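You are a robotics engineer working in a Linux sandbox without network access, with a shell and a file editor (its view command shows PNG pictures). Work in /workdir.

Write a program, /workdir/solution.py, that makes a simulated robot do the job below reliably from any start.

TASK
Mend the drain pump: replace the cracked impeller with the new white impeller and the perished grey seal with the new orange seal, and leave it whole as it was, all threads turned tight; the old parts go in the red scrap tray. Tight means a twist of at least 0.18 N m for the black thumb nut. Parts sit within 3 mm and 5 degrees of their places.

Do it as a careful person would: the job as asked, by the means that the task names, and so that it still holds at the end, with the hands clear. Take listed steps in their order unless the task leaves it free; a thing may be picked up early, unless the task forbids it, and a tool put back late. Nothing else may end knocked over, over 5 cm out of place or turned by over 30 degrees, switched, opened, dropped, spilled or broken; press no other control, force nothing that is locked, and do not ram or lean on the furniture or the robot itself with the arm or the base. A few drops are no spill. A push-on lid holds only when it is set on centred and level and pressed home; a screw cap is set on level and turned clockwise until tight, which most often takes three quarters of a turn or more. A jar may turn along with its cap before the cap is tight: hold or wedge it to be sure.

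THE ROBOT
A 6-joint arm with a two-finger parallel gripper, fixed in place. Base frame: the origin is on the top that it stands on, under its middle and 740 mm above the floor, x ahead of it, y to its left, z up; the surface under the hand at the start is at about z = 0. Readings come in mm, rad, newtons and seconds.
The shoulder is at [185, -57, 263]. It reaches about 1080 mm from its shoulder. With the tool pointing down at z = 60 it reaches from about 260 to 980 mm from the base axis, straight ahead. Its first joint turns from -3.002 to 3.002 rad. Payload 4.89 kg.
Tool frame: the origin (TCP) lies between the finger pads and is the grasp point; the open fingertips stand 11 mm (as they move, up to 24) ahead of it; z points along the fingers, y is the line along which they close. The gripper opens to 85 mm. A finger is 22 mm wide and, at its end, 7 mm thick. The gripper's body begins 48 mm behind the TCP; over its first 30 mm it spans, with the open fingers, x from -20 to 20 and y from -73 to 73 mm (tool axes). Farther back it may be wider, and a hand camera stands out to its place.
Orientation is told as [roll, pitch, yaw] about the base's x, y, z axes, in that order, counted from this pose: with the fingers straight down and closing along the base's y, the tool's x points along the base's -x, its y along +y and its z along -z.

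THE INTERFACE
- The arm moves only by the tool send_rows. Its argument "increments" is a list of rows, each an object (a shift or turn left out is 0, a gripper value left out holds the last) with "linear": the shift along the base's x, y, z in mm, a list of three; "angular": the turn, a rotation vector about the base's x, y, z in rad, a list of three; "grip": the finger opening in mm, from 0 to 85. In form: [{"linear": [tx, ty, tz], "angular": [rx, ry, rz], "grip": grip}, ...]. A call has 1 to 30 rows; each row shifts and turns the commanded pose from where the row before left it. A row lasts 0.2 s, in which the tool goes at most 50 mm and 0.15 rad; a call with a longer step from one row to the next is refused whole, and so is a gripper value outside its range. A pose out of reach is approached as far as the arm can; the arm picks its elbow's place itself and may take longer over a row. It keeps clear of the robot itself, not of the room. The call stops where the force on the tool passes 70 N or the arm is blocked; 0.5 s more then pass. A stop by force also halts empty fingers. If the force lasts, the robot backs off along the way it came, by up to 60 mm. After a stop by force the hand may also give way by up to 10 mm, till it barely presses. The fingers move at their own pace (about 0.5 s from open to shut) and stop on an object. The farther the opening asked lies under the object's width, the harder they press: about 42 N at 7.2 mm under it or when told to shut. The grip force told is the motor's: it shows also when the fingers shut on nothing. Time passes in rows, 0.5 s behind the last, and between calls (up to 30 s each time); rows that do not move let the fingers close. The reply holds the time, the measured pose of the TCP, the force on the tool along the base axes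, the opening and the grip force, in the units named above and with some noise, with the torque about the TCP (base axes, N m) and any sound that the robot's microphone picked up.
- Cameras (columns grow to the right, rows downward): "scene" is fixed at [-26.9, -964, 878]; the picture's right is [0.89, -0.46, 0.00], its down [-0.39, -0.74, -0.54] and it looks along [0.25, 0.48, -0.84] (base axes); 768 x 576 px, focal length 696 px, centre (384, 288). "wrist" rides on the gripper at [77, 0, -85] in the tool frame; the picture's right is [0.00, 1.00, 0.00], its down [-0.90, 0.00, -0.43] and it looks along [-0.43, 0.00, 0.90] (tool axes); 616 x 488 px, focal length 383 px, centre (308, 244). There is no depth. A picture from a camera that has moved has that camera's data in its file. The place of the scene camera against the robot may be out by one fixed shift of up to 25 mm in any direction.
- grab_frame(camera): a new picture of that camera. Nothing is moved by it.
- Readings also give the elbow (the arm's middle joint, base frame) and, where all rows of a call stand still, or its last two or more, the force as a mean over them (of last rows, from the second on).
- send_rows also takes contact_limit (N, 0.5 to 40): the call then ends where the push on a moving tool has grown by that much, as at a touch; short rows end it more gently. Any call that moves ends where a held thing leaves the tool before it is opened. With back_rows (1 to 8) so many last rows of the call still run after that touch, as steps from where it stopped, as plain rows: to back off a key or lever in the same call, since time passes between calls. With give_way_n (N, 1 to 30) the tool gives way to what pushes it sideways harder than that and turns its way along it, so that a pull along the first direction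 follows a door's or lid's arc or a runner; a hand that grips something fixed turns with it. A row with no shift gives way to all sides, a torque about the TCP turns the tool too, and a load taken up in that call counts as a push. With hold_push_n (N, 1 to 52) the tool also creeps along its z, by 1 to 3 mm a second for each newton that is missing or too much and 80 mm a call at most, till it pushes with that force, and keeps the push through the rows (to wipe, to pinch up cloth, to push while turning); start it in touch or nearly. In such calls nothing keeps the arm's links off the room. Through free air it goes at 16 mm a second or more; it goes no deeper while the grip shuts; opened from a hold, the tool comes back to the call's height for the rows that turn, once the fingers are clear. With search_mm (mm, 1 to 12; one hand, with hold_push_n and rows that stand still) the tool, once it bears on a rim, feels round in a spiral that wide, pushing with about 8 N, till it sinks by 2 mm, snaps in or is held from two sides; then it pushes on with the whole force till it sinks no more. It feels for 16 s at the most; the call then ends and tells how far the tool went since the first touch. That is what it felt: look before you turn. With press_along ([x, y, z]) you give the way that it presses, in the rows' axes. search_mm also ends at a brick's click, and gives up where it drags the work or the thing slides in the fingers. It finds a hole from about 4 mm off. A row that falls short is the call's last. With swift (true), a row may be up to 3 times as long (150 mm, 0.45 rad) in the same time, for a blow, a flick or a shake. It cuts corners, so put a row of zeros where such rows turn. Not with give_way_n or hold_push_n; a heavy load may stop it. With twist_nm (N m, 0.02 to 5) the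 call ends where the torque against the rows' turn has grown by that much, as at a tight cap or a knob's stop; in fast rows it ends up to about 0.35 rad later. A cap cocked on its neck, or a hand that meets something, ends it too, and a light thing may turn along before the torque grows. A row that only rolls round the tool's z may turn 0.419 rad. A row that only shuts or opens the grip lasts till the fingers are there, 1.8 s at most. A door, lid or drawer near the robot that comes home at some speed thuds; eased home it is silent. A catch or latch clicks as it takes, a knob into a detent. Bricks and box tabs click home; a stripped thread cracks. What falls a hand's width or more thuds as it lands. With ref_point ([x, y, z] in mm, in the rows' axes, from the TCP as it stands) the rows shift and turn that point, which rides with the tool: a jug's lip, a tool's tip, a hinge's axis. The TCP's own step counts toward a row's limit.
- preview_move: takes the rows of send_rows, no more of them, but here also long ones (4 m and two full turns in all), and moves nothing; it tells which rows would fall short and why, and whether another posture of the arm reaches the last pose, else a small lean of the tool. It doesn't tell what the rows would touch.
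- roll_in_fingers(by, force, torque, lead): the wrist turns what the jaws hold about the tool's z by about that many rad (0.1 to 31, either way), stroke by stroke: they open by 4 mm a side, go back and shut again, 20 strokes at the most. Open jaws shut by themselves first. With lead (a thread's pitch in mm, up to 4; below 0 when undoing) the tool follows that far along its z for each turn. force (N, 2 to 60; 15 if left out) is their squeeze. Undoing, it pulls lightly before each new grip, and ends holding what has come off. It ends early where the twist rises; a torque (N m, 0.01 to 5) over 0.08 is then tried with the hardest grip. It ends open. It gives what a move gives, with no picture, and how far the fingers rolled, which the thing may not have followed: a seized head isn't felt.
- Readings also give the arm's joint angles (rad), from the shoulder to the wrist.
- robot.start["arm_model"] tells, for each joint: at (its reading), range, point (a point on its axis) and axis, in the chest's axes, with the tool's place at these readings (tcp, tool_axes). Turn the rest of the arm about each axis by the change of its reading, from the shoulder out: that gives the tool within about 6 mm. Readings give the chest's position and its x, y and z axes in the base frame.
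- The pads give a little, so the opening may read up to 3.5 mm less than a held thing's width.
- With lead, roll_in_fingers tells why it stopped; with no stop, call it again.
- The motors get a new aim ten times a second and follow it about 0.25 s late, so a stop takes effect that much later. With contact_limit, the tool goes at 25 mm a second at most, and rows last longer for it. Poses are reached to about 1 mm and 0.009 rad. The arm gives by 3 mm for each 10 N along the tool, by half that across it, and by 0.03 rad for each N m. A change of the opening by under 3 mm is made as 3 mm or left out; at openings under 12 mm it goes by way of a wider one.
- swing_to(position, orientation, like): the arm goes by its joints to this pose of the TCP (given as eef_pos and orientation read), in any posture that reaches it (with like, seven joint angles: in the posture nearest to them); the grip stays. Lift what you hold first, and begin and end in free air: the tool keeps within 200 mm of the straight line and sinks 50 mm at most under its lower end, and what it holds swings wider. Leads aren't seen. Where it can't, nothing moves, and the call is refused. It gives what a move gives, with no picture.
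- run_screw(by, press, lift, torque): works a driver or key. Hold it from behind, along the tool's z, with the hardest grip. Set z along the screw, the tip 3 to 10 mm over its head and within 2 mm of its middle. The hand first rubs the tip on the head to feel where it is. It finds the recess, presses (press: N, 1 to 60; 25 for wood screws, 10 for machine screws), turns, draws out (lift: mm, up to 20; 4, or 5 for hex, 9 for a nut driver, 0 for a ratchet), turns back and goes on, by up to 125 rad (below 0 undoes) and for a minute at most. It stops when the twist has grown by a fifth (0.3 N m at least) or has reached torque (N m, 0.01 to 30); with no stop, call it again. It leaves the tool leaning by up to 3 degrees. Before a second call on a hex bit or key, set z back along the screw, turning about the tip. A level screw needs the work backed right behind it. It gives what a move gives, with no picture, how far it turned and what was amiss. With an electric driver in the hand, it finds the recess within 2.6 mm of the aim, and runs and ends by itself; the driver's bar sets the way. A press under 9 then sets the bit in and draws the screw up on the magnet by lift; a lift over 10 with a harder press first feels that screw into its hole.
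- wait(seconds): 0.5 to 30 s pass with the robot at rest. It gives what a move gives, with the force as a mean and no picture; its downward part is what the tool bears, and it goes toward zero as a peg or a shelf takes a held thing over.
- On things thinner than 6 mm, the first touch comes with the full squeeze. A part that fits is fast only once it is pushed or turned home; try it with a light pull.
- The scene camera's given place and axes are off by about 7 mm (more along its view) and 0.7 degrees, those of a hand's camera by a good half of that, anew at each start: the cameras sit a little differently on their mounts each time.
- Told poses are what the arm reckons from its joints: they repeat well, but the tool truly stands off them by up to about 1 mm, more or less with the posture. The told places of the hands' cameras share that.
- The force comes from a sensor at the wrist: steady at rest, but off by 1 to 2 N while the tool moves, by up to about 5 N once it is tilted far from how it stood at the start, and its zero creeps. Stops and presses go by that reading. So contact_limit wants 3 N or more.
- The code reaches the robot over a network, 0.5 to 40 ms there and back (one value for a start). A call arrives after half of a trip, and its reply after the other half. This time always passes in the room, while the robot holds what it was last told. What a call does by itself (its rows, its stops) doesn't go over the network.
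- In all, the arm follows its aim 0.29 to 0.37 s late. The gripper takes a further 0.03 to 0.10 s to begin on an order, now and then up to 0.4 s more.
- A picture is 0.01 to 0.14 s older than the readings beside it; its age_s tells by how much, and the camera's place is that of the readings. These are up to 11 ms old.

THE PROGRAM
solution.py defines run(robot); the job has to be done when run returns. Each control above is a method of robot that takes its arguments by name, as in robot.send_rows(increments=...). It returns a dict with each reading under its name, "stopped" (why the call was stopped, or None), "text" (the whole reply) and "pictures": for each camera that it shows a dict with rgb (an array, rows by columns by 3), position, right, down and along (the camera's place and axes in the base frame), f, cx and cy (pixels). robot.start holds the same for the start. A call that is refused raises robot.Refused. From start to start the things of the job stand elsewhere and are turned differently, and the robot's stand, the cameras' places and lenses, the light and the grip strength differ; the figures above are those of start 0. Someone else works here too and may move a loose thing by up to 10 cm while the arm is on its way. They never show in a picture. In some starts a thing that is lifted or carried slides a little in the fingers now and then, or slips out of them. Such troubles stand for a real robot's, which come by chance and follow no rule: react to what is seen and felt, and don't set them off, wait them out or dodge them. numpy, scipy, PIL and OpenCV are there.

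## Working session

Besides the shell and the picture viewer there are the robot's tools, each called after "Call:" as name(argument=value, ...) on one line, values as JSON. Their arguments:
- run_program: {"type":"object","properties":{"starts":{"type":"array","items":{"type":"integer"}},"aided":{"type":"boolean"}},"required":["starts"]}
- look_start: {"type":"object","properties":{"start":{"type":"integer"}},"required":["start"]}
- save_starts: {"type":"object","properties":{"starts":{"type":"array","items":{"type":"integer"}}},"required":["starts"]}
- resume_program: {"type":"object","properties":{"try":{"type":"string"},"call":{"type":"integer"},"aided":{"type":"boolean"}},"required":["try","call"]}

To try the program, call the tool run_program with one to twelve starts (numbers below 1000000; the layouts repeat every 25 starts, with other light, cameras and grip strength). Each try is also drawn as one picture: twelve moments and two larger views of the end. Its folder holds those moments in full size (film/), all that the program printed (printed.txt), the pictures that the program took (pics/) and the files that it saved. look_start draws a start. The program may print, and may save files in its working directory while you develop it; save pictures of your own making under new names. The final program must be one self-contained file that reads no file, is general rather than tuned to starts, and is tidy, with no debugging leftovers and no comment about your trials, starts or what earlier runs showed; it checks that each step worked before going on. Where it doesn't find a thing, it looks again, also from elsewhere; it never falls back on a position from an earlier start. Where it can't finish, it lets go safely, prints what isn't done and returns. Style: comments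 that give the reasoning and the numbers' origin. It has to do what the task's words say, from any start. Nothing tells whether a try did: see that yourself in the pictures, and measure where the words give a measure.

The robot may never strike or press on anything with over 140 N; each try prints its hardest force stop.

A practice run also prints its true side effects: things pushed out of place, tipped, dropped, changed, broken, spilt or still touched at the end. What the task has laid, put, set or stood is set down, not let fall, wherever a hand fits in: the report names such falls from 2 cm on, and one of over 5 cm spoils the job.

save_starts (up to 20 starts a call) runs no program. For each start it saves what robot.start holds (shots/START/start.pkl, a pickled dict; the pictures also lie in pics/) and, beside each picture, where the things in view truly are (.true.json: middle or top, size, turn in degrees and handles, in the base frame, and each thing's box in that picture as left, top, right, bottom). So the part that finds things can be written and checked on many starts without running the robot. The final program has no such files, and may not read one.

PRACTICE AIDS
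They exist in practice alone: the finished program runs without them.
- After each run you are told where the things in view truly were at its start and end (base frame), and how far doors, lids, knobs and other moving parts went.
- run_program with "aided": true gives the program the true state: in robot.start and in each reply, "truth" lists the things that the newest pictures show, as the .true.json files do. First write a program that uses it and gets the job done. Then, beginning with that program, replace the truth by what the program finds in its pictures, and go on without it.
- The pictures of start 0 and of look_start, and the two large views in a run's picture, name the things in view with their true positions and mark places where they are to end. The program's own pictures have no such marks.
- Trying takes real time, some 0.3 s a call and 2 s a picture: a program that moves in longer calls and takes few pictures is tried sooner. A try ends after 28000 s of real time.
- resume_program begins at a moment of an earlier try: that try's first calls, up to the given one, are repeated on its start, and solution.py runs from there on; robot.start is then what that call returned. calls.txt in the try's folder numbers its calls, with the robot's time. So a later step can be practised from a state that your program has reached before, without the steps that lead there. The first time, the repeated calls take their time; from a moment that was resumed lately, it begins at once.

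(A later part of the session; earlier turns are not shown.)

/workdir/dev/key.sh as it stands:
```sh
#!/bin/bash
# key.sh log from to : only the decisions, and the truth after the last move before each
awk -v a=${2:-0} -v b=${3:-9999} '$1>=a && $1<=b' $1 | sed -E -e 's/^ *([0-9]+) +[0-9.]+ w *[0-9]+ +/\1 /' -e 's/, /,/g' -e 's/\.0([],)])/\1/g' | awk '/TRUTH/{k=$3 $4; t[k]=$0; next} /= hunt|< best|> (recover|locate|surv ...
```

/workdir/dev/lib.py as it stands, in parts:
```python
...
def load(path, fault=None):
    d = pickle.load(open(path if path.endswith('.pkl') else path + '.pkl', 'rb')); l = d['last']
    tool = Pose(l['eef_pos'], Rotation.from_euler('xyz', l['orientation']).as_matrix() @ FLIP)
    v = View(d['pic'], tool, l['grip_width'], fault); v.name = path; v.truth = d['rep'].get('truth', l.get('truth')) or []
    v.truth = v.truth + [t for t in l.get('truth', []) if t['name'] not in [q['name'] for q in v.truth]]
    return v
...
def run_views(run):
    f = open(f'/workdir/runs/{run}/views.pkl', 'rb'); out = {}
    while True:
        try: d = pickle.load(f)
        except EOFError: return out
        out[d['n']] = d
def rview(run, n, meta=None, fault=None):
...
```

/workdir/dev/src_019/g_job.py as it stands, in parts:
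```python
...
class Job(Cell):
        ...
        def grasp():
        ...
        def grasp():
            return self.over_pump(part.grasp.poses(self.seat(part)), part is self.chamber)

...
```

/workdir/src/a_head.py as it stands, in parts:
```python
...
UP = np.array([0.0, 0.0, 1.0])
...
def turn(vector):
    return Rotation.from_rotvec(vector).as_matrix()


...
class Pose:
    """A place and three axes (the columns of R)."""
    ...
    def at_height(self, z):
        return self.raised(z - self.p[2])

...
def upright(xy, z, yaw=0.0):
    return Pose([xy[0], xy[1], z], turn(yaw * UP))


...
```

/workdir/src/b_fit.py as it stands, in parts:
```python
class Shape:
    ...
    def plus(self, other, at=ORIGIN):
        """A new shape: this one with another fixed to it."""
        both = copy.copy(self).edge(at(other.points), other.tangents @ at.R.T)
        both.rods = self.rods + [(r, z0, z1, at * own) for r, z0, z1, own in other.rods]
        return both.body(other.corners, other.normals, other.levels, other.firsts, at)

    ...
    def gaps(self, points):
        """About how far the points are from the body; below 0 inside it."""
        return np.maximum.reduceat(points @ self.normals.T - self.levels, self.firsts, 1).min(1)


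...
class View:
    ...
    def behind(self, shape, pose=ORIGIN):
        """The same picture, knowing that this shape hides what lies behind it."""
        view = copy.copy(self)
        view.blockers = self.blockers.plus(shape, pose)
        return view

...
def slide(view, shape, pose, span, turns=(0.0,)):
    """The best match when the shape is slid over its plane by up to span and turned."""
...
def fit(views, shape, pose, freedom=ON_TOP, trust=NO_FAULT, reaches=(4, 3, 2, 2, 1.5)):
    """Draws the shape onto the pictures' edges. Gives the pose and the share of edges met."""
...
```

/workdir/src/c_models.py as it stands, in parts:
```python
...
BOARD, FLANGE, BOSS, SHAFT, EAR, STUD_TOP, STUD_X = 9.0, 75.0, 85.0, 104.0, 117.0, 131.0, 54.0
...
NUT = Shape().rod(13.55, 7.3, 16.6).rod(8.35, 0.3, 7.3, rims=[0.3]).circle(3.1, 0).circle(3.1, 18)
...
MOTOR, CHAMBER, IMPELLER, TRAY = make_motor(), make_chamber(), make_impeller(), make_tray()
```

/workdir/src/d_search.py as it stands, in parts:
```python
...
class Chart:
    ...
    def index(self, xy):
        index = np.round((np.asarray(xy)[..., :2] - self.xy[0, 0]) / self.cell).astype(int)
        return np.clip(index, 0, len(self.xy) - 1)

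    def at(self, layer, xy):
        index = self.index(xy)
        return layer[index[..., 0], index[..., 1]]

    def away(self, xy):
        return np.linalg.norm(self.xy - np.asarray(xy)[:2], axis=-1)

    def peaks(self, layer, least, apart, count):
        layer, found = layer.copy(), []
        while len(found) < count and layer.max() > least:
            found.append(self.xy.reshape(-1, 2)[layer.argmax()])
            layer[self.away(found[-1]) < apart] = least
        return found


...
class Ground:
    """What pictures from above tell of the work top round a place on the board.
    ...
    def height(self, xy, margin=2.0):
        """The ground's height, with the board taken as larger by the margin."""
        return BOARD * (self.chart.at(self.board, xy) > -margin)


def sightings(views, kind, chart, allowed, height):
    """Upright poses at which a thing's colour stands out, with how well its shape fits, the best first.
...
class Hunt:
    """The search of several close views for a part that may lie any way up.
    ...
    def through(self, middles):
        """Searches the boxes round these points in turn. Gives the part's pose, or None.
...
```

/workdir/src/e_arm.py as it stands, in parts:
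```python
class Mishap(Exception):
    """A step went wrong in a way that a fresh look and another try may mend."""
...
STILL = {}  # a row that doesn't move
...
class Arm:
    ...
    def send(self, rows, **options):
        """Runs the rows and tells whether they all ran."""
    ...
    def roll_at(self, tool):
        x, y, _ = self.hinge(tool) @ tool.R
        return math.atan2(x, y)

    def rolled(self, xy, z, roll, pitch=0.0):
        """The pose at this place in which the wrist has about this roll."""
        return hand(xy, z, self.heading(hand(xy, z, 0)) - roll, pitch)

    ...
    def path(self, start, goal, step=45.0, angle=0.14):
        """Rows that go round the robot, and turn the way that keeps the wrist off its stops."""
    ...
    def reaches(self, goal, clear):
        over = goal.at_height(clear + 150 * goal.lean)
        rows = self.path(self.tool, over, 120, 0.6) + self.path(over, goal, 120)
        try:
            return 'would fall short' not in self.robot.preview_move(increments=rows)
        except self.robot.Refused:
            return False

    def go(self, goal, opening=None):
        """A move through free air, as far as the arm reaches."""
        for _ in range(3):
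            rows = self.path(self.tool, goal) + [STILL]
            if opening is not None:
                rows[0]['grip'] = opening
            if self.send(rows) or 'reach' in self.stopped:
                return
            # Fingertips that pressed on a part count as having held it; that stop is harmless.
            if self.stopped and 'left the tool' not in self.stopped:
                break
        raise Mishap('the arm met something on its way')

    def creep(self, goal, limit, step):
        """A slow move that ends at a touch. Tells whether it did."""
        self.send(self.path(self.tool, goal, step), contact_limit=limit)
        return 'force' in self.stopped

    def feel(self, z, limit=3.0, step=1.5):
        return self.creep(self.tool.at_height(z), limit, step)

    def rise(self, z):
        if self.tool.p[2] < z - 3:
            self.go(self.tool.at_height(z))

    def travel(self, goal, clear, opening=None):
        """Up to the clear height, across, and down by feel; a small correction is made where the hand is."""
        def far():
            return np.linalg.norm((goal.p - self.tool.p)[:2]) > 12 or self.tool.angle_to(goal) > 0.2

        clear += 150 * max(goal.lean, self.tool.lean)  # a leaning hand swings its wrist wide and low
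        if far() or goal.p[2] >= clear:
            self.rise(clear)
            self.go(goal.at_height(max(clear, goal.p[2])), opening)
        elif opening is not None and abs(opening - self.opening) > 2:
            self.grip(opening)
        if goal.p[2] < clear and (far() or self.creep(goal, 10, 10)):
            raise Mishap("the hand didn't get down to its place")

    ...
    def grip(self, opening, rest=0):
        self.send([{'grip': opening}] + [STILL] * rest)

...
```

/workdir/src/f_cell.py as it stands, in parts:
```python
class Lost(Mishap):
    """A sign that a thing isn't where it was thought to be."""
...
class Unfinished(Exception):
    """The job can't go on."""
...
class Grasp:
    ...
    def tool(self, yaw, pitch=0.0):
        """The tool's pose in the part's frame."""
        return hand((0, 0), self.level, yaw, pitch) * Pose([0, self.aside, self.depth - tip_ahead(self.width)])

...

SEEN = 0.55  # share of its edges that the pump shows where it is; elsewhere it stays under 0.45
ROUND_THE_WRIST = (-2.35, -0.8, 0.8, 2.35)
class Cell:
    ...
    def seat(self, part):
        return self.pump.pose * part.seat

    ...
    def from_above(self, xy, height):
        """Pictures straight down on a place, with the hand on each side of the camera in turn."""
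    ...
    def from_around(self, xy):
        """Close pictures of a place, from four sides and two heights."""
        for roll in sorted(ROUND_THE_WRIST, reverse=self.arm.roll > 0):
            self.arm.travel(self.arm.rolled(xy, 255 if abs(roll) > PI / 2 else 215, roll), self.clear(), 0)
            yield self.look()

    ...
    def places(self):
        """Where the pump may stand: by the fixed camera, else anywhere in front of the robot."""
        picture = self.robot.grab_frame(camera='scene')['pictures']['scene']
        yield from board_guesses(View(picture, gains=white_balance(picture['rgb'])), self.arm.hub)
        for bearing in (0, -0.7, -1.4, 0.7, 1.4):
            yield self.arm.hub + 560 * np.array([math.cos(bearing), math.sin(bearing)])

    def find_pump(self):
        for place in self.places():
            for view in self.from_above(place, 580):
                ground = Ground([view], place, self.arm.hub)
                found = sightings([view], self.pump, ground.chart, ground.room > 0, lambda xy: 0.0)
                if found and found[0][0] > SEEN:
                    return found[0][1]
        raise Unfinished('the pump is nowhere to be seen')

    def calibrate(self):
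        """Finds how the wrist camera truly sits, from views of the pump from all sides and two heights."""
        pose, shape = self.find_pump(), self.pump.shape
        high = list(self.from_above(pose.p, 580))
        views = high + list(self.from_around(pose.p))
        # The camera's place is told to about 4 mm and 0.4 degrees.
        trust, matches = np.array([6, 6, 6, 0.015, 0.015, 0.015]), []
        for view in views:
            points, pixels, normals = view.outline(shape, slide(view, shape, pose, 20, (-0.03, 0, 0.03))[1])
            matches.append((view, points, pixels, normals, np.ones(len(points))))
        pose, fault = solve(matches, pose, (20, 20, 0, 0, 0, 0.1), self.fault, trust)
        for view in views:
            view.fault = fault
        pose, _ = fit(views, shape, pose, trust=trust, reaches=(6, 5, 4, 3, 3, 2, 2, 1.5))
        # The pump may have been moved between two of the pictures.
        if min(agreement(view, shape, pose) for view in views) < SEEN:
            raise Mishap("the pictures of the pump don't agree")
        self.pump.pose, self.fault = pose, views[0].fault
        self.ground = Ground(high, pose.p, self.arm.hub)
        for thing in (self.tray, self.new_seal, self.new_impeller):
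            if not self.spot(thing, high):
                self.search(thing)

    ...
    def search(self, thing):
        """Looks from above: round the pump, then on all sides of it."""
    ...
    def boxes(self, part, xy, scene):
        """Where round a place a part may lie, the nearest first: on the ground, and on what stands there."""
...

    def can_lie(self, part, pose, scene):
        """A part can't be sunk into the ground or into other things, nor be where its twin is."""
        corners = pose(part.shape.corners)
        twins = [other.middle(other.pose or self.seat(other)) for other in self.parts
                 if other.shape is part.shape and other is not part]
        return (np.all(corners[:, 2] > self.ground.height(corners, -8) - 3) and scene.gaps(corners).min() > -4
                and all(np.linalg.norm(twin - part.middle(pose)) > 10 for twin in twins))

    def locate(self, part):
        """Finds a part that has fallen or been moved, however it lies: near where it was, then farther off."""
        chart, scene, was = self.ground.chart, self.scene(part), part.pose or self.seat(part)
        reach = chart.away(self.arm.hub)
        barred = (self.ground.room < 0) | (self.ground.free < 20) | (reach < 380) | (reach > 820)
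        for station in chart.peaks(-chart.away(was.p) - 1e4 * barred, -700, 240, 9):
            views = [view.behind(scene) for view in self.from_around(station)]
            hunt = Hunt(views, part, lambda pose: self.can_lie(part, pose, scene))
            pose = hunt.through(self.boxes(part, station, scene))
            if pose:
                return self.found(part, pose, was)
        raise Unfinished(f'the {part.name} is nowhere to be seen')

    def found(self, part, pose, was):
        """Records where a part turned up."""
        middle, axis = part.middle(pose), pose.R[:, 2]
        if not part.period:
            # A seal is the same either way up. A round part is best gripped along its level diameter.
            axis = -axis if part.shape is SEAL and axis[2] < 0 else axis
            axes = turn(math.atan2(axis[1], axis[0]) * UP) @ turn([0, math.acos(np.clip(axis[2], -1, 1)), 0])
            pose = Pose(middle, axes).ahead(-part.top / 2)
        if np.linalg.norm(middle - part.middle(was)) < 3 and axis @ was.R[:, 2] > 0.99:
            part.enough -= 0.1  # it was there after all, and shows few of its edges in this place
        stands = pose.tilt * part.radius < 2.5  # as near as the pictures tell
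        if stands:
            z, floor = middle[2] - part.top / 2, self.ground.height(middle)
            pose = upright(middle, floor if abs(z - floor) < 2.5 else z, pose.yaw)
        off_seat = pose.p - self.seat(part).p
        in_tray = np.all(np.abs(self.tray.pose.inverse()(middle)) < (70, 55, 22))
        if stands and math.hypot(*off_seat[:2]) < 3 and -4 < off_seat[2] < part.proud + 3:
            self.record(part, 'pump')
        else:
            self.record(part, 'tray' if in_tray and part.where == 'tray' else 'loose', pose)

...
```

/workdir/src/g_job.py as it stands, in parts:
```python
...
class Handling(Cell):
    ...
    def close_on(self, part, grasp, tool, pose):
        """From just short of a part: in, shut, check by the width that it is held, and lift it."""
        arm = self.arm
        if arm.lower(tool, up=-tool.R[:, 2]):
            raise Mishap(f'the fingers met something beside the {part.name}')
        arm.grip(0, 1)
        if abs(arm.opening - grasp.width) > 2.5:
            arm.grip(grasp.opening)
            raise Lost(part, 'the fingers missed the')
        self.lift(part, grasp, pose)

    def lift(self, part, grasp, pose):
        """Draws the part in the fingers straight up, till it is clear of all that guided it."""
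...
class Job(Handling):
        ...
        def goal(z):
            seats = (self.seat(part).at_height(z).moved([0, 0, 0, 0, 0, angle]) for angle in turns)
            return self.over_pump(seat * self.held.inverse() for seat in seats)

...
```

View /tmp/m.png

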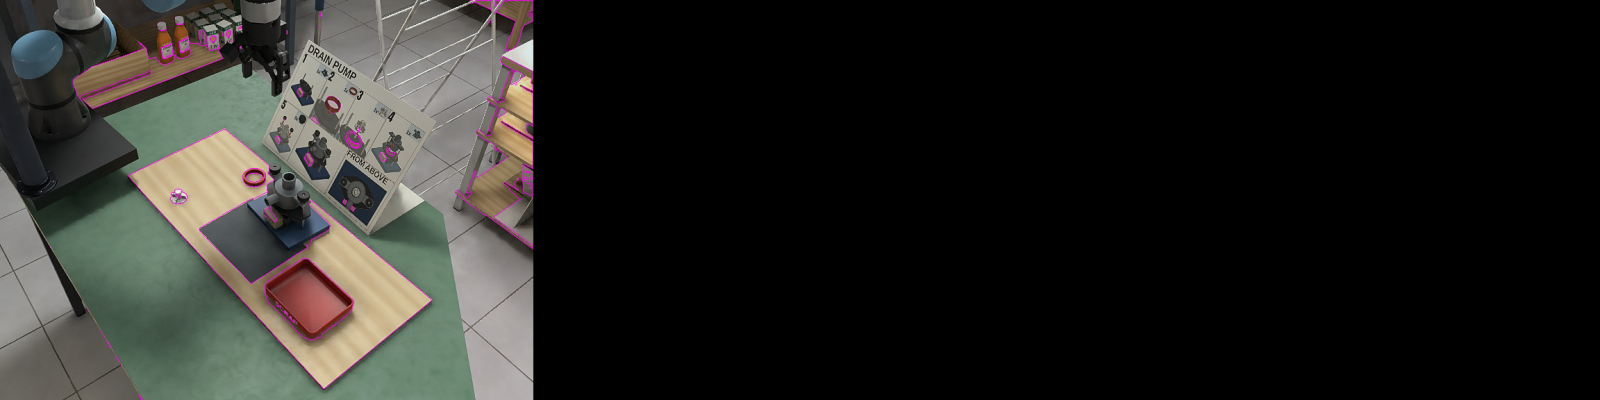

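```bash
cd /workdir; for s in 1 6 14 2; do n=$(grep "! put_on Lost" runs/023_start$s/log.txt | tail -1 | awk '{print $1}'); echo start $s; dev/key.sh runs/023_start$s/log.txt $((n-5)) $((n+12)) | grep -v recover; done
python3 - <<'EOF'
p='src/e_arm.py'; s=open(p).read()
old=s[s.index("    def go(self, goal, opening=None):"):s.index("    def creep(self")]
new='''    def go(self, goal, opening=None):
        """A move through free air, as far as the arm reaches. Tells whether it got there."""
        for _ in range(3):
            rows = self.path(self.tool, goal) + [STILL]
            if opening is not None:
                rows[0]['grip'] = opening
            if self.send(rows) or 'reach' in self.stopped:
                return not self.stopped
            # Fingertips that pressed on a part count as having held it; that stop is harmless.
            if self.stopped and 'left the tool' not in self.stopped:
                break
        raise Mishap('the arm met something on its way')

    def cross(self, goal, opening):
        """A move high up. Where the direct way is barred, it goes upright and farther from the mast behind the arm."""
        if self.go(goal, opening):
            return
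        for pose in (self.tool, goal):
            x, y = pose.p[:2] - self.hub
            xy = self.hub + turn(-0.1 * math.atan2(y, x) * UP)[:2, :2] @ (x, y)
            self.go(self.rolled(xy, pose.p[2], self.roll_at(pose)), opening)
        self.go(goal)

'''
s=s.replace(old,new)
old=s[s.index("        clear += 150 * max(goal.lean"):s.index("            raise Mishap(\"the hand didn't get down")]
new='''        # A leaning hand swings its wrist wide and low.
        over, high = max(goal.p[2], clear + 150 * goal.lean), clear + 150 * max(goal.lean, self.tool.lean)
        if far() or over == goal.p[2]:
            self.rise(high)
            self.cross(goal.at_height(max(over, high)), opening)
            if high > over + 5:
                self.go(goal.at_height(over))
        elif opening is not None and abs(opening - self.opening) > 2:
            self.grip(opening)
        if goal.p[2] < over and (far() or self.creep(goal, 10, 10)):
'''
s=s.replace(old,new)
open(p,'w').write(s)

p='src/f_cell.py'; s=open(p).read()
old=s[s.index("    def find_pump(self):"):s.index("        views = high + list(self.from_around(pose.p))")]
new='''    def find_pump(self):
        """Gives the pump's pose, and pictures from right over it that all bear it out."""
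        shape = self.pump.shape
        for place in self.places():
            for view in self.from_above(place, 580):
                ground = Ground([view], place, self.arm.hub)
                found = sightings([view], self.pump, ground.chart, ground.room > 0, lambda xy: 0.0)
                if found and found[0][0] > SEEN:
                    high = list(self.from_above(found[0][1].p, 580))
                    fits = [fit([v], shape, slide(v, shape, found[0][1], 30, (-0.03, 0, 0.03))[1]) for v in high]
                    if min(share for _, share in fits) > SEEN + 0.1:
                        return upright(np.mean([pose.p for pose, _ in fits], 0), 0, fits[0][0].yaw), high
        raise Unfinished('the pump is nowhere to be seen')

    def calibrate(self):
        """Finds how the wrist camera truly sits, from views of the pump from all sides and two heights."""
        (pose, high), shape = self.find_pump(), self.pump.shape
'''
s=s.replace(old,new)
s=s.replace("SEEN = 0.55  # share of its edges that the pump shows where it is; elsewhere it stays under 0.45","SEEN = 0.55  # the pump shows 0.7 of its edges and more; other things seldom match half of them")
old=s[s.index("    def can_lie(self"):s.index("    def found(self")]
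new='''    def can_lie(self, part, pose, scene):
        """A part can't be off the work top, be sunk into it or into other things, nor be where its twin is."""
        corners, middle = pose(part.shape.corners), part.middle(pose)
        twins = [other.middle(other.pose or self.seat(other)) for other in self.parts
                 if other.shape is part.shape and other is not part]
        return (self.ground.chart.at(self.ground.room, middle) > -10
                and np.all(corners[:, 2] > self.ground.height(corners, -8) - 3) and scene.gaps(corners).min() > -4
                and all(np.linalg.norm(twin - middle) > 10 for twin in twins))

    def hunt(self, part, xy):
        """Searches round a place. What it finds far out or faintly, it looks at again from right there."""
        scene = self.scene(part)
        for _ in range(2):
            views = [view.behind(scene) for view in self.from_around(xy)]
            hunt = Hunt(views, part, lambda pose: self.can_lie(part, pose, scene))
            pose = hunt.through(self.boxes(part, xy, scene))
            if not pose or (hunt.merit > 0.55 and np.linalg.norm(part.middle(pose)[:2] - xy) < 60):
                break
            xy = part.middle(pose)[:2]
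        return pose

    def locate(self, part):
        """Finds a part that has fallen or been moved, however it lies: near where it was, then farther off."""
        chart, was = self.ground.chart, part.pose or self.seat(part)
        reach = chart.away(self.arm.hub)
        barred = (self.ground.room < 0) | (self.ground.free < 20) | (reach < 300) | (reach > 820)
        for station in chart.peaks(-chart.away(was.p) - 1e4 * barred, -800, 200, 16):
            pose = self.hunt(part, station)
            if pose:
                return self.found(part, pose, was)
        raise Unfinished(f'the {part.name} is nowhere to be seen')

'''
s=s.replace(old,new)
open(p,'w').write(s)

p='src/g_job.py'; s=open(p).read()
old=s[s.index("        arm.grip(0, 1)\n        if abs(arm.opening - grasp.width) > 2.5"):s.index("        self.lift(part, grasp, pose)\n")]
new='''        # Not all the way at once: fingers that miss would drag along whatever stands beside the part.
        for opening in (max(0, grasp.width - 6), 0):
            arm.grip(opening, 1)
            if abs(arm.opening - grasp.width) > 2.5:
                arm.grip(grasp.opening)
                raise Lost(part, 'the fingers missed the')
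'''
s=s.replace(old,new)
open(p,'w').write(s)
EOF
cat > /tmp/v.py <<'EOF'
exec(open('/workdir/dev/lib.py').read())
import re
full = MOTOR.plus(CHAMBER, Pose([0, 0, FLANGE])).plus(NUT, Pose([54, 0, EAR])).plus(NUT, Pose([-54, 0, EAR]))
for run in sorted(glob.glob('/workdir/runs/02[1-3]_*')):
    run = os.path.basename(run); meta = run_views(run)
    l = [l for l in open(f'/workdir/runs/{run}/log.txt') if '< find_pump' in l][0]; n = int(l.split()[0])
    x, y, z, yaw = re.search(r'<(\S+) (\S+) (\S+) y(\S+) ', l.split('find_pump')[1]).groups(); p = upright((float(x), float(y)), 0, float(yaw))
    vs = [rview(run, k, meta, np.zeros(6)) for k in [k for k in sorted(meta) if k > n][:4]]
    print(run[4:], '%.2f' % min(fit([v], full, slide(v, full, p, 30, (-0.03, 0, 0.03))[1])[1] for v in vs), end='; ')
for d in sorted(glob.glob('/workdir/shots/*')): print(np.round(pickle.load(open(d + '/start.pkl', 'rb'))['eef_pos']), end='')
EOF
python3 /tmp/v.py
```

```text
start 1
411 > put_on chamber
412 < best (<106.6 -601.2 77.7 y-0.007 l0.000>v,Grasp)
    415 TRUTH grey pump chamber [([72,-504,35],-92,0)]
416 ! put_on Lost("the picture doesn't show the chamber")
418 > locate chamber
426 = hunt <85.6 -504.5 -0.1 y-1.614 l0.001> 1.04 cpu 8
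426 > put_on chamber
427 < best (<85.6 -504.5 77.7 y3.099 l0.000>v,Grasp)
start 6
350 > put_on new impeller
351 < best (<217.3 -256.2 48.0 y-2.787 l0.000>v,Grasp)
    355 TRUTH new white impeller [([237,-203,21],108,0)]
355 ! put_on Lost("the picture doesn't show the new impeller")
    356 TRUTH new white impeller [([251,-165,21],108,0)]
357 > locate new impeller
365 = hunt <250.4 -165.0 8.9 y-2.832 l0.003> 1.08 cpu 38
365 > put_on new impeller
start 14
466 = hunt <537.4 -177.1 74.9 y-0.992 l0.002> 1.20 cpu 12
466 > put_on chamber
466 > put_on first thumb nut
467 < best (<577.7 -331.5 39.0 y3.026 l0.000>v,Grasp)
    469 TRUTH black thumb nut [([609,-403,18],-163,0)]
470 ! put_on Lost("the picture doesn't show the first thumb nut")
472 > locate first thumb nut
480 = hunt <609.5 -402.6 9.4 y-1.005 l0.060> 1.04 cpu 11
480 > put_on first thumb nut
481 < best (<609.5 -403.1 39.0 y1.608 l0.000>v,Grasp)
start 2
526 > put_on second thumb nut
527 < best (<393.4 -470.2 39.0 y1.571 l0.000>v,Grasp)
    530 TRUTH black thumb nut [([391,-420,18],112,0)]
531 ! put_on Lost("the picture doesn't show the second thumb nut")
533 > locate second thumb nut
541 = hunt <391.4 -420.8 9.3 y0.032 l0.111> 0.82 cpu 29
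541 > put_on second thumb nut
542 < best (<391.8 -419.9 39.0 y2.733 l0.000>v,Grasp)
start13 0.81; start16 0.88; start15 0.87; start17 0.87; start18 0.87; start19 0.87; start20 0.86; start21 0.91; start22 0.85; start23 0.86; start24 0.88; start3 0.78; start8 0.75; start9 0.90; start0 0.82; start1 0.86; start10 0.89; start11 0.90; start12 0.80; start14 0.88; start2 0.81; start22 0.85; start4 0.88; start5 0.88; start6 0.81; start7 0.76; [ -39. -537.  360.][ 458. -330.  327.][ 106. -533.  390.][-167. -758.  390.][ 276. -372.  392.][  80. -487.  401.][ 347. -492.  383.][ -26. -560.  339.][ 506. -244.  366.][ 177. -589.  420.][ 507. -297.  340.][ 129. -416.  379.][-191. -752.  380.][ 488. -322.  418.][-136. -764.  337.][  24. -549.  343.][ 482. -394.  340.][ 137. -516.  364.][-258. -732.  431.][523. 296. 328.][ 170. -441.  418.][ 251. -586.  353.][  97. -588.  356.][ 215. -403.  394.][ 353. -453.  323.]
```

```bash
cd /workdir; ls; ls dev src runs | head -150; wc -l src/*; cat dev/build.sh
```

```text
dev
pics
runs
shots
solution.py
src
start0
dev:
ba.py
base.py
brief.sh
build.sh
c1.py
drop_poses.pkl
drops.pkl
e1.py
e10.py
e11.py
e12.py
e2.py
e3.py
e4.py
e5.py
e6.py
e7.py
e8.py
e9.py
faults.pkl
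h1.py
h2.py
key.sh
layouts.pkl
lib.py
mont.py
show.sh
src_018
src_019
t1.py
t10.py
t11.py
t12.py
t13.py
t14.py
t15.py
t16.py
t17.py
t18.py
t2.py
t3.py
t4.py
t5.py
t6.py
t7.py
t8.py
t9.py
trace.py

runs:
002_start1
004_start0
005_start0
006_start0
007_start0
008_start0
009_start0
010_start0
011_start0
012_start0
013_start0
014_start0
015_start0
016_start0
017_start1
017_start12
017_start14
017_start22
017_start4
017_start6
018_start0
018_start1
018_start12
018_start14
018_start4
018_start6
019_start0
019_start1
019_start10
019_start11
019_start13
019_start15
019_start2
019_start3
019_start5
019_start7
019_start8
019_start9
020_start16
020_start17
020_start18
020_start19
020_start20
020_start21
020_start22
020_start23
020_start24
021_start13
021_start16
022_start15
022_start17
022_start18
022_start19
022_start20
022_start21
022_start22
022_start23
022_start24
022_start3
022_start8
022_start9
023_start0
023_start1
023_start10
023_start11
023_start12
023_start14
023_start2
023_start22
023_start4
023_start5
023_start6
023_start7
024_start10

src:
a_head.py
b_fit.py
c_models.py
d_search.py
e_arm.py
f_cell.py
g_job.py
   87 src/a_head.py
  293 src/b_fit.py
   60 src/c_models.py
  292 src/d_search.py
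  216 src/e_arm.py
  346 src/f_cell.py
  465 src/g_job.py
 1759 total
#!/bin/bash
# build.sh [final|extra.py]
cd /workdir
if [ "$1" = final ]; then cat src/*.py > solution.py; else cat src/*.py $1 dev/trace.py > solution.py; fi
python3 -m pyflakes solution.py 2>/dev/null; python3 -c "import runpy,os; os.chdir('/tmp'); runpy.run_path('/workdir/solution.py')"; wc -l solution.py
```

```bash
cd /workdir; cat src/a_head.py src/b_fit.py src/c_models.py
```

```text
import contextlib
import copy
import itertools
import math

import cv2
import numpy as np
from scipy.spatial.transform import Rotation

PI = math.pi
UP = np.array([0.0, 0.0, 1.0])
FLIP = np.diag([-1.0, 1.0, -1.0])  # the tool's axes at orientation [0, 0, 0]


def wrap(angle, period=2 * PI):
    return (angle + period / 2) % period - period / 2


def turn(vector):
    return Rotation.from_rotvec(vector).as_matrix()


def rotvec(axes):
    return Rotation.from_matrix(axes).as_rotvec()


def unit(v):
    return v / (np.linalg.norm(v, axis=-1, keepdims=True) + 1e-12)


class Pose:
    """A place and three axes (the columns of R)."""

    def __init__(self, p, R=np.eye(3)):
        self.p, self.R = np.array(p, float), R

    def __call__(self, points):
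        return np.asarray(points, float) @ self.R.T + self.p

    def __mul__(self, other):
        return Pose(self(other.p), self.R @ other.R)

    def inverse(self):
        return Pose(-self.R.T @ self.p, self.R.T)

    def moved(self, step):
        """Shifted by step[:3] and turned on the spot by step[3:], in the outer axes."""
        return Pose(self.p + step[:3], turn(step[3:]) @ self.R)

    def raised(self, dz):
        return Pose(self.p + dz * UP, self.R)

    def ahead(self, mm):
        """Shifted along its own z."""
        return Pose(self(mm * UP), self.R)

    def at_height(self, z):
        return self.raised(z - self.p[2])

    def angle_to(self, other):
        return np.linalg.norm(rotvec(other.R @ self.R.T))

    @property
    def yaw(self):
        return math.atan2(-self.R[0, 1], self.R[1, 1])

    @property
    def tilt(self):
        """A thing's angle from standing upright."""
        return math.acos(np.clip(self.R[2, 2], -1, 1))

    @property
    def lean(self):
        """The tool's angle from pointing straight down."""
        return PI - self.tilt


ORIGIN = Pose([0, 0, 0])


def upright(xy, z, yaw=0.0):
    return Pose([xy[0], xy[1], z], turn(yaw * UP))


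def hand(xy, z, yaw, pitch=0.0):
    """The tool pointing down, pitched about the line along which it closes."""
    return Pose([xy[0], xy[1], z], turn(yaw * UP) @ turn([0, pitch, 0]) @ FLIP)


class Shape:
    """A thing's visible edges, and the convex solids that make up its body."""

    def __init__(self):
        self.points = self.tangents = self.corners = self.normals = np.zeros((0, 3))
        self.levels, self.firsts = np.zeros(0), np.zeros(0, int)  # the solids' faces, and where each solid's begin
        self.rods = []

    def edge(self, points, tangents):
        self.points = np.vstack([self.points, points])
        self.tangents = np.vstack([self.tangents, np.broadcast_to(tangents, points.shape)])
        return self

    def line(self, a, b):
        a, b = np.array(a, float), np.array(b, float)
        n = max(2, int(np.linalg.norm(b - a) / 3))
        return self.edge(a + np.outer(np.linspace(0, 1, n + 2)[1:-1], b - a), unit(b - a))

    def circle(self, radius, z, at=ORIGIN):
        out = compass(max(16, int(3 * radius)))
        return self.edge(at(radius * out + z * UP), np.cross(UP, out) @ at.R.T)

    def body(self, corners, normals, levels, firsts, at):
        self.firsts = np.r_[self.firsts, firsts + len(self.levels)]
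        self.corners = np.vstack([self.corners, at(corners)])
        self.normals = np.vstack([self.normals, normals @ at.R.T])
        self.levels = np.r_[self.levels, levels + normals @ at.R.T @ at.p]
        return self

    def solid(self, outline, z0, z1, at=ORIGIN):
        flat = np.array([[c[0], c[1], 0.0] for c in outline])
        sides = unit(np.cross(np.roll(flat, -1, 0) - flat, UP))
        sides *= np.sign(sides[0] @ (flat[0] - flat.mean(0)))
        return self.body(np.vstack([flat + z0 * UP, flat + z1 * UP]), np.vstack([sides, UP, -UP]),
                         np.r_[np.sum(sides * flat, 1), z1, -z0], 0, at)

    def block(self, outline, z0, z1):
        for z in (z0, z1):
            for a, b in zip(outline, outline[1:] + outline[:1]):
                self.line([*a, z], [*b, z])
        return self.solid(outline, z0, z1)

    def rod(self, radius, z0, z1, at=ORIGIN, rims=None):
        for z in (z0, z1) if rims is None else rims:
            self.circle(radius, z, at)
        self.rods = self.rods + [(radius, z0, z1, at)]
        return self.solid(radius * compass(24), z0, z1, at)

    def tube(self, inner, outer, z0, z1):
        self.rods = self.rods + [(outer, z0, z1, ORIGIN)]
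        out = compass(24)
        for a, b in zip(out, np.roll(out, 1, 0)):
            self.solid([(inner + 0.3) * a, outer * a, outer * b, (inner + 0.3) * b], z0, z1)
        return self.circle(inner, z0).circle(inner, z1).circle(outer, z0).circle(outer, z1)

    def plus(self, other, at=ORIGIN):
        """A new shape: this one with another fixed to it."""
        both = copy.copy(self).edge(at(other.points), other.tangents @ at.R.T)
        both.rods = self.rods + [(r, z0, z1, at * own) for r, z0, z1, own in other.rods]
        return both.body(other.corners, other.normals, other.levels, other.firsts, at)

    def edges_from(self, eye):
        """All edges, with the rods' outlines as an eye at this place sees them."""
        seen = Shape().edge(self.points, self.tangents)
        for radius, z0, z1, at in self.rods:
            x, y, _ = at.inverse()(eye)
            if math.hypot(x, y) > 2 * radius and z1 - z0 > 6:
                for side in (-1, 1):
                    angle = math.atan2(y, x) + side * math.acos(radius / math.hypot(x, y))
                    foot = radius * np.array([math.cos(angle), math.sin(angle), 0])
                    seen.line(at(foot + z0 * UP), at(foot + z1 * UP))
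        return seen.points, seen.tangents

    def hides(self, points, eye):
        """Which points have one of the solids between them and the eye."""
        # Shrunk by 0.15 mm, so that a solid doesn't hide its own front edges.
        gap = self.levels - 0.15 - points @ self.normals.T
        rate = (eye - points) @ self.normals.T
        t = gap / np.where(np.abs(rate) < 1e-9, 1e-9, rate)
        enter = np.maximum.reduceat(np.where(rate < 0, t, 0), self.firsts, 1)
        leave = np.minimum.reduceat(np.where(rate >= 0, t, 1), self.firsts, 1)
        return np.any(enter < leave, 1)

    def gaps(self, points):
        """About how far the points are from the body; below 0 inside it."""
        return np.maximum.reduceat(points @ self.normals.T - self.levels, self.firsts, 1).min(1)


def compass(n):
    angles = np.arange(n) * 2 * PI / n
    return np.stack([np.cos(angles), np.sin(angles), 0 * angles], 1)


def rectangle(x0, x1, y0, y1):
    return [(x0, y0), (x1, y0), (x1, y1), (x0, y1)]


def tip_ahead(opening):
    """How far the fingertips stand ahead of the TCP: they swing on links 57.5 mm long."""
    return math.sqrt(57.5 ** 2 - (37 - (85.4 - opening) / 2) ** 2) - 33


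def fingers(opening):
    """The gripper in the tool's frame, 2 mm too large so that its edges aren't matched."""
    shape, tip = Shape(), tip_ahead(opening)
    for side in (-1, 1):
        pad = side * (opening / 2 - 2)
        shape.solid(rectangle(-13, 13, pad, pad + side * 12), tip - 40, tip + 2)
        shape.solid(rectangle(-15, 15, pad, pad + side * 21), tip - 50, tip - 16)
        shape.solid(rectangle(-21, 21, pad, side * 75), tip - 80, tip - 36)
    return shape.solid(rectangle(-22, 22, -75, 75), -110, -46)


class View:
    """One picture, with the camera's place corrected by what calibration has found."""

    def __init__(self, picture, tool=None, opening=85.0, fault=None, gains=1.0):
        self.rgb = picture['rgb'].astype(np.float32)
        axes = np.array([picture['right'], picture['down'], picture['along']]).T
        self.told = Pose(picture['position'], Rotation.from_matrix(axes).as_matrix())
        self.f, self.centre = picture['f'], np.array([picture['cx'], picture['cy']]) - 0.5
        self.tool, self.gains = tool, gains
        self.fault = np.zeros(6) if fault is None else fault
        self.blockers = Shape() if tool is None else Shape().plus(fingers(opening), tool)
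        # The power lifts the dark parts, so that black on grey still makes an edge.
        self.tone = cv2.GaussianBlur((self.rgb / 255) ** 0.7, (0, 0), 0.6)
        self.grain = {}

    def from_tool(self):
        """The same picture, with the tool's frame for its world."""
        view, back = copy.copy(self), self.tool.inverse()
        view.told, view.blockers = back * self.told, Shape().plus(self.blockers, back)
        return view

    def behind(self, shape, pose=ORIGIN):
        """The same picture, knowing that this shape hides what lies behind it."""
        view = copy.copy(self)
        view.blockers = self.blockers.plus(shape, pose)
        return view

    def camera(self, fault=None):
        fault = self.fault if fault is None else fault
        return self.told * Pose(fault[:3], turn(fault[3:6]))

    def project(self, points, fault=None):
        local = self.camera(fault).inverse()(points)
        return self.centre + self.f * local[..., :2] / np.maximum(local[..., 2:], 1.0)

    def mask(self, colour):
        return colour(*tints(cv2.GaussianBlur(self.rgb * self.gains, (0, 0), 0.8))).astype(np.float32)

    def inside(self, pixels, margin=3):
        size = np.array(self.rgb.shape[1::-1])
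        return np.all((pixels > margin) & (pixels < size - 1 - margin), -1)

    def outline(self, shape, pose, blocked=True):
        """The shape's edges in view: points in its own frame, pixels and normals there."""
        eye = self.camera().p
        points, tangents = shape.edges_from(pose.inverse()(eye))
        pixels = self.project(pose(points))
        ahead = self.project(pose(points + 0.5 * tangents)) - pixels
        length = np.linalg.norm(ahead, axis=1)
        keep = self.inside(pixels) & (length > 0.25 * length.max()) & ~shape.hides(points, pose.inverse()(eye))
        if blocked:
            keep[keep] = ~self.blockers.hides(pose(points[keep]), eye)
        return points[keep], pixels[keep], unit(ahead[keep])[:, ::-1] * [1, -1]

    def nearest_edges(self, pixels, normals, reach):
        """Along each normal, the offset in pixels and the strength of the likeliest edge."""
        steps = np.arange(-reach - 1, reach + 1.1, 0.5)
        profile = 0
        for aside in (-1.2, 0, 1.2):
            spots = (pixels + aside * normals[:, ::-1] * [1, -1])[:, None] + normals[:, None] * steps[:, None]
            profile = profile + sample(self.tone, spots) / 3
        slope = np.linalg.norm(profile[:, 2:] - profile[:, :-2], axis=2)
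        left, middle, right = slope[:, :-2], slope[:, 1:-1], slope[:, 2:]
        merit = np.where((middle >= left) & (middle > right), np.sqrt(middle), 0) * np.exp(-(steps[2:-2] / reach) ** 2)
        pick = np.arange(len(pixels)), merit.argmax(1)
        bend = np.minimum(left[pick] - 2 * middle[pick] + right[pick], -1e-6)
        offsets = steps[2:-2][pick[1]] + np.clip(0.25 * (left[pick] - right[pick]) / bend, -0.25, 0.25)
        return offsets, np.where(merit[pick] > 0, middle[pick], 0)

    def edge_field(self, blur):
        """Edge strength by direction (as the doubled angle), spread over some pixels."""
        if blur not in self.grain:
            gx, gy = (cv2.Sobel(self.tone, cv2.CV_32F, *d) / 8 for d in ((1, 0), (0, 1)))
            field = np.dstack([(gx * gx - gy * gy).sum(2), (2 * gx * gy).sum(2)])
            field /= np.linalg.norm(field, axis=2, keepdims=True) + CLEAR_EDGE ** 2
            self.grain[blur] = cv2.GaussianBlur(field, (0, 0), blur)
        return self.grain[blur]


CLEAR_EDGE = 0.025  # step in tone per pixel; the cameras' grain stays under half of it


def sample(image, pixels):
    pixels = pixels.astype(np.float32)
    return cv2.remap(image, pixels[..., 0], pixels[..., 1], cv2.INTER_LINEAR)


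def slide(view, shape, pose, span, turns=(0.0,)):
    """The best match when the shape is slid over its plane by up to span and turned."""
    scale = view.f / np.linalg.norm(view.camera().p - pose.p)
    step = max(1.5 / scale, span / 14)
    field = view.edge_field(round(max(1.0, 0.6 * step * scale), 1))
    shifts = np.arange(-math.ceil(span / step), math.ceil(span / step) + 1) * step
    shifts = np.array([[x, y, 0] for x in shifts for y in shifts])
    best = (-1.0, pose)
    for angle in turns:
        turned = pose.moved([0, 0, 0, 0, 0, angle])
        points, _, normals = view.outline(shape, turned)
        if len(points) < 12:
            continue
        every = max(1, len(points) // 200)
        points, (nx, ny) = points[::every], normals[::every].T
        seen = sample(field, view.project(turned(points) + shifts[:, None]))
        scores = (seen[..., 0] * (nx * nx - ny * ny) + seen[..., 1] * 2 * nx * ny).mean(1)
        if scores.max() > best[0]:
            best = (scores.max(), Pose(turned.p + shifts[scores.argmax()], turned.R))
    return best


def solve(matches, pose, freedom, fault, trust):
    """Robust least squares of edge offsets over the pose and the camera's fault.

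    freedom and trust hold how far each of their numbers may be expected to go; 0 fixes it.
    """
    spread = np.r_[freedom, trust]
    free = np.flatnonzero(spread)

    def offsets(x):
        moved = pose.moved(x[:6])
        return np.concatenate([np.sum((view.project(moved(points), fault + x[6:]) - pixels) * normals, 1)
                               for view, points, pixels, normals, _ in matches])

    strength = np.concatenate([m[4] for m in matches])
    x = np.zeros(len(spread))
    first = offsets(x)
    slopes = np.stack([(offsets(1e-3 * spread[i] * np.eye(len(x))[i]) - first) / 1e-3 for i in free], 1)
    known = (np.r_[np.zeros(6), fault] / np.where(spread > 0, spread, 1))[free]
    step = np.zeros(len(free))
    for _ in range(8):
        left = first + slopes @ step
        width = max(0.35, 1.5 * np.median(np.abs(left[strength > 0.3])) if strength.max() > 0.3 else 1)
        weights = strength / (1 + (left / width) ** 2) / width ** 2
        step = -np.linalg.solve(slopes.T * weights @ slopes + np.eye(len(free)), slopes.T * weights @ first + known)
    x[free] = step * spread[free]
    return pose.moved(x[:6]), fault + x[6:]


def match(view, shape, pose, reach):
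    points, pixels, normals = view.outline(shape, pose)
    if len(points) == 0:
        return view, points, pixels, normals, np.zeros(0)
    offsets, strength = view.nearest_edges(pixels, normals, reach)
    return view, points, pixels + normals * offsets[:, None], normals, strength ** 2 / (strength ** 2 + CLEAR_EDGE ** 2)


ON_TOP = (5, 5, 0, 0, 0, 0.1)  # a thing on a level top can only slide and turn
NO_FAULT = np.zeros(6)


def fit(views, shape, pose, freedom=ON_TOP, trust=NO_FAULT, reaches=(4, 3, 2, 2, 1.5)):
    """Draws the shape onto the pictures' edges. Gives the pose and the share of edges met."""
    fault = views[0].fault
    for reach in reaches:
        matches = [match(view, shape, pose, reach) for view in views]
        if sum(len(m[1]) for m in matches) < 12:
            return pose, 0.0
        pose, fault = solve(matches, pose, freedom, fault, trust)
        for view in views:
            view.fault = fault
    return pose, float(np.mean([agreement(view, shape, pose) for view in views]))


def edges_met(view, shape, pose):
    """Which of the shape's edge points the picture shows within a pixel."""
    points, pixels, normals = view.outline(shape, pose)
    if len(points) < 12:
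        return np.zeros(1, bool)
    offsets, strength = view.nearest_edges(pixels, normals, 2)
    return (np.abs(offsets) < 1) & (strength > 0.7 * CLEAR_EDGE)


def agreement(view, shape, pose):
    return float(edges_met(view, shape, pose).mean())


def evidence(views, shape, pose):
    """The edges met beyond the half that chance may give, so that a hidden shape proves nothing."""
    return sum(np.sum(edges_met(view, shape, pose) - 0.5) for view in views) / len(shape.points)


# The things as measured in the wrist camera's pictures, in mm. Each has its origin in the middle
# of its underside, save the motor, whose heights count from the table. The studs lie along the
# pump's x, the outlet points along its -y.
BOARD, FLANGE, BOSS, SHAFT, EAR, STUD_TOP, STUD_X = 9.0, 75.0, 85.0, 104.0, 117.0, 131.0, 54.0
IMPELLER_SEAT, TRAY_FLOOR, LEAFLET = 88.0, 4.0, 270.0
THREAD = 6.0  # a nut rises by this much before its thread lets go
LEAD = 1.0  # and by this much in one turn

# What is round in the chamber and in an impeller; the search begins with that.
POT = Shape().rod(33.1, 0, 39.8).rod(15.1, 42, 69.8, rims=[69.8]).circle(12.2, 69.8)
HUB = Shape().rod(19.1, 0, 1.8).rod(7.55, 1.8, 22.7, rims=[22.7]).circle(6.3, 24.7)
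NUT = Shape().rod(13.55, 7.3, 16.6).rod(8.35, 0.3, 7.3, rims=[0.3]).circle(3.1, 0).circle(3.1, 18)
SEAL = Shape().tube(23.3, 27.85, 1.6, 11.4)


def make_motor():
    shape = Shape().block(rectangle(-84.9, 84.9, -59.8, 59.8), BOARD, 23)
    half = [(68, -14), (68, 14), (22, 40), (-22, 40)]
    shape.block(half + [(-x, -y) for x, y in half], 70, 73.8)
    shape.solid(rectangle(-28, 28, -53, -20), 25, 62).solid(rectangle(-33, 33, -25, 25), 21, 70)
    shape.rod(22.7, FLANGE, 84.8, rims=[84.8]).solid(3 * compass(6), BOSS, SHAFT)
    for x in (-STUD_X, STUD_X):
        shape.rod(2.8, FLANGE, 129.5, Pose([x, 0, 0]), rims=[129.5])
    return shape


def make_chamber():
    shape = Shape().plus(POT)
    for side in (-1, 1):
        ear = [(side * 34, -12), (side * 66.2, -12), (side * 66.2, 12), (side * 34, 12)]
        shape.solid(ear, 35, 41.8).circle(4.1, 41.8, Pose([side * STUD_X, 0, 0]))
        for z in (35, 41.8):
            for a, b in zip(ear, ear[1:]):
                shape.line([*a, z], [*b, z])
    outlet = Pose([0, 0, 24.8], turn([PI / 2, 0, 0]))
    return shape.rod(10.1, 33, 54, outlet, rims=[]).solid(11 * compass(24), 54, 59, outlet).circle(9.7, 60.1, outlet)


def make_impeller():
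    shape, vane = HUB, Shape().solid(rectangle(7, 18.7, -1.2, 1.2), 2, 12.4)
    for y in (-1.2, 1.2):
        vane.line([7.5, y, 12.4], [18.7, y, 12.4]).line([18.7, y, 2.6], [18.7, y, 12.4])
    for k in range(4):
        shape = shape.plus(vane, upright((0, 0), 0, k * PI / 2))
    return shape


def make_tray():
    shape = Shape().solid(rectangle(-72, 72, -57, 57), 0, TRAY_FLOOR)
    for k, (along, out) in enumerate([(75, 60), (60, 75)] * 2):
        wall = Shape().solid(rectangle(-along, along, out - 2.4, out), 0, 27.1)
        for y in (out - 2.4, out):
            wall.line([13 - along, y, 27.1], [along - 13, y, 27.1])  # the corners are rounded
        shape = shape.plus(wall, upright((0, 0), 0, k * PI / 2))
    return shape


MOTOR, CHAMBER, IMPELLER, TRAY = make_motor(), make_chamber(), make_impeller(), make_tray()
```

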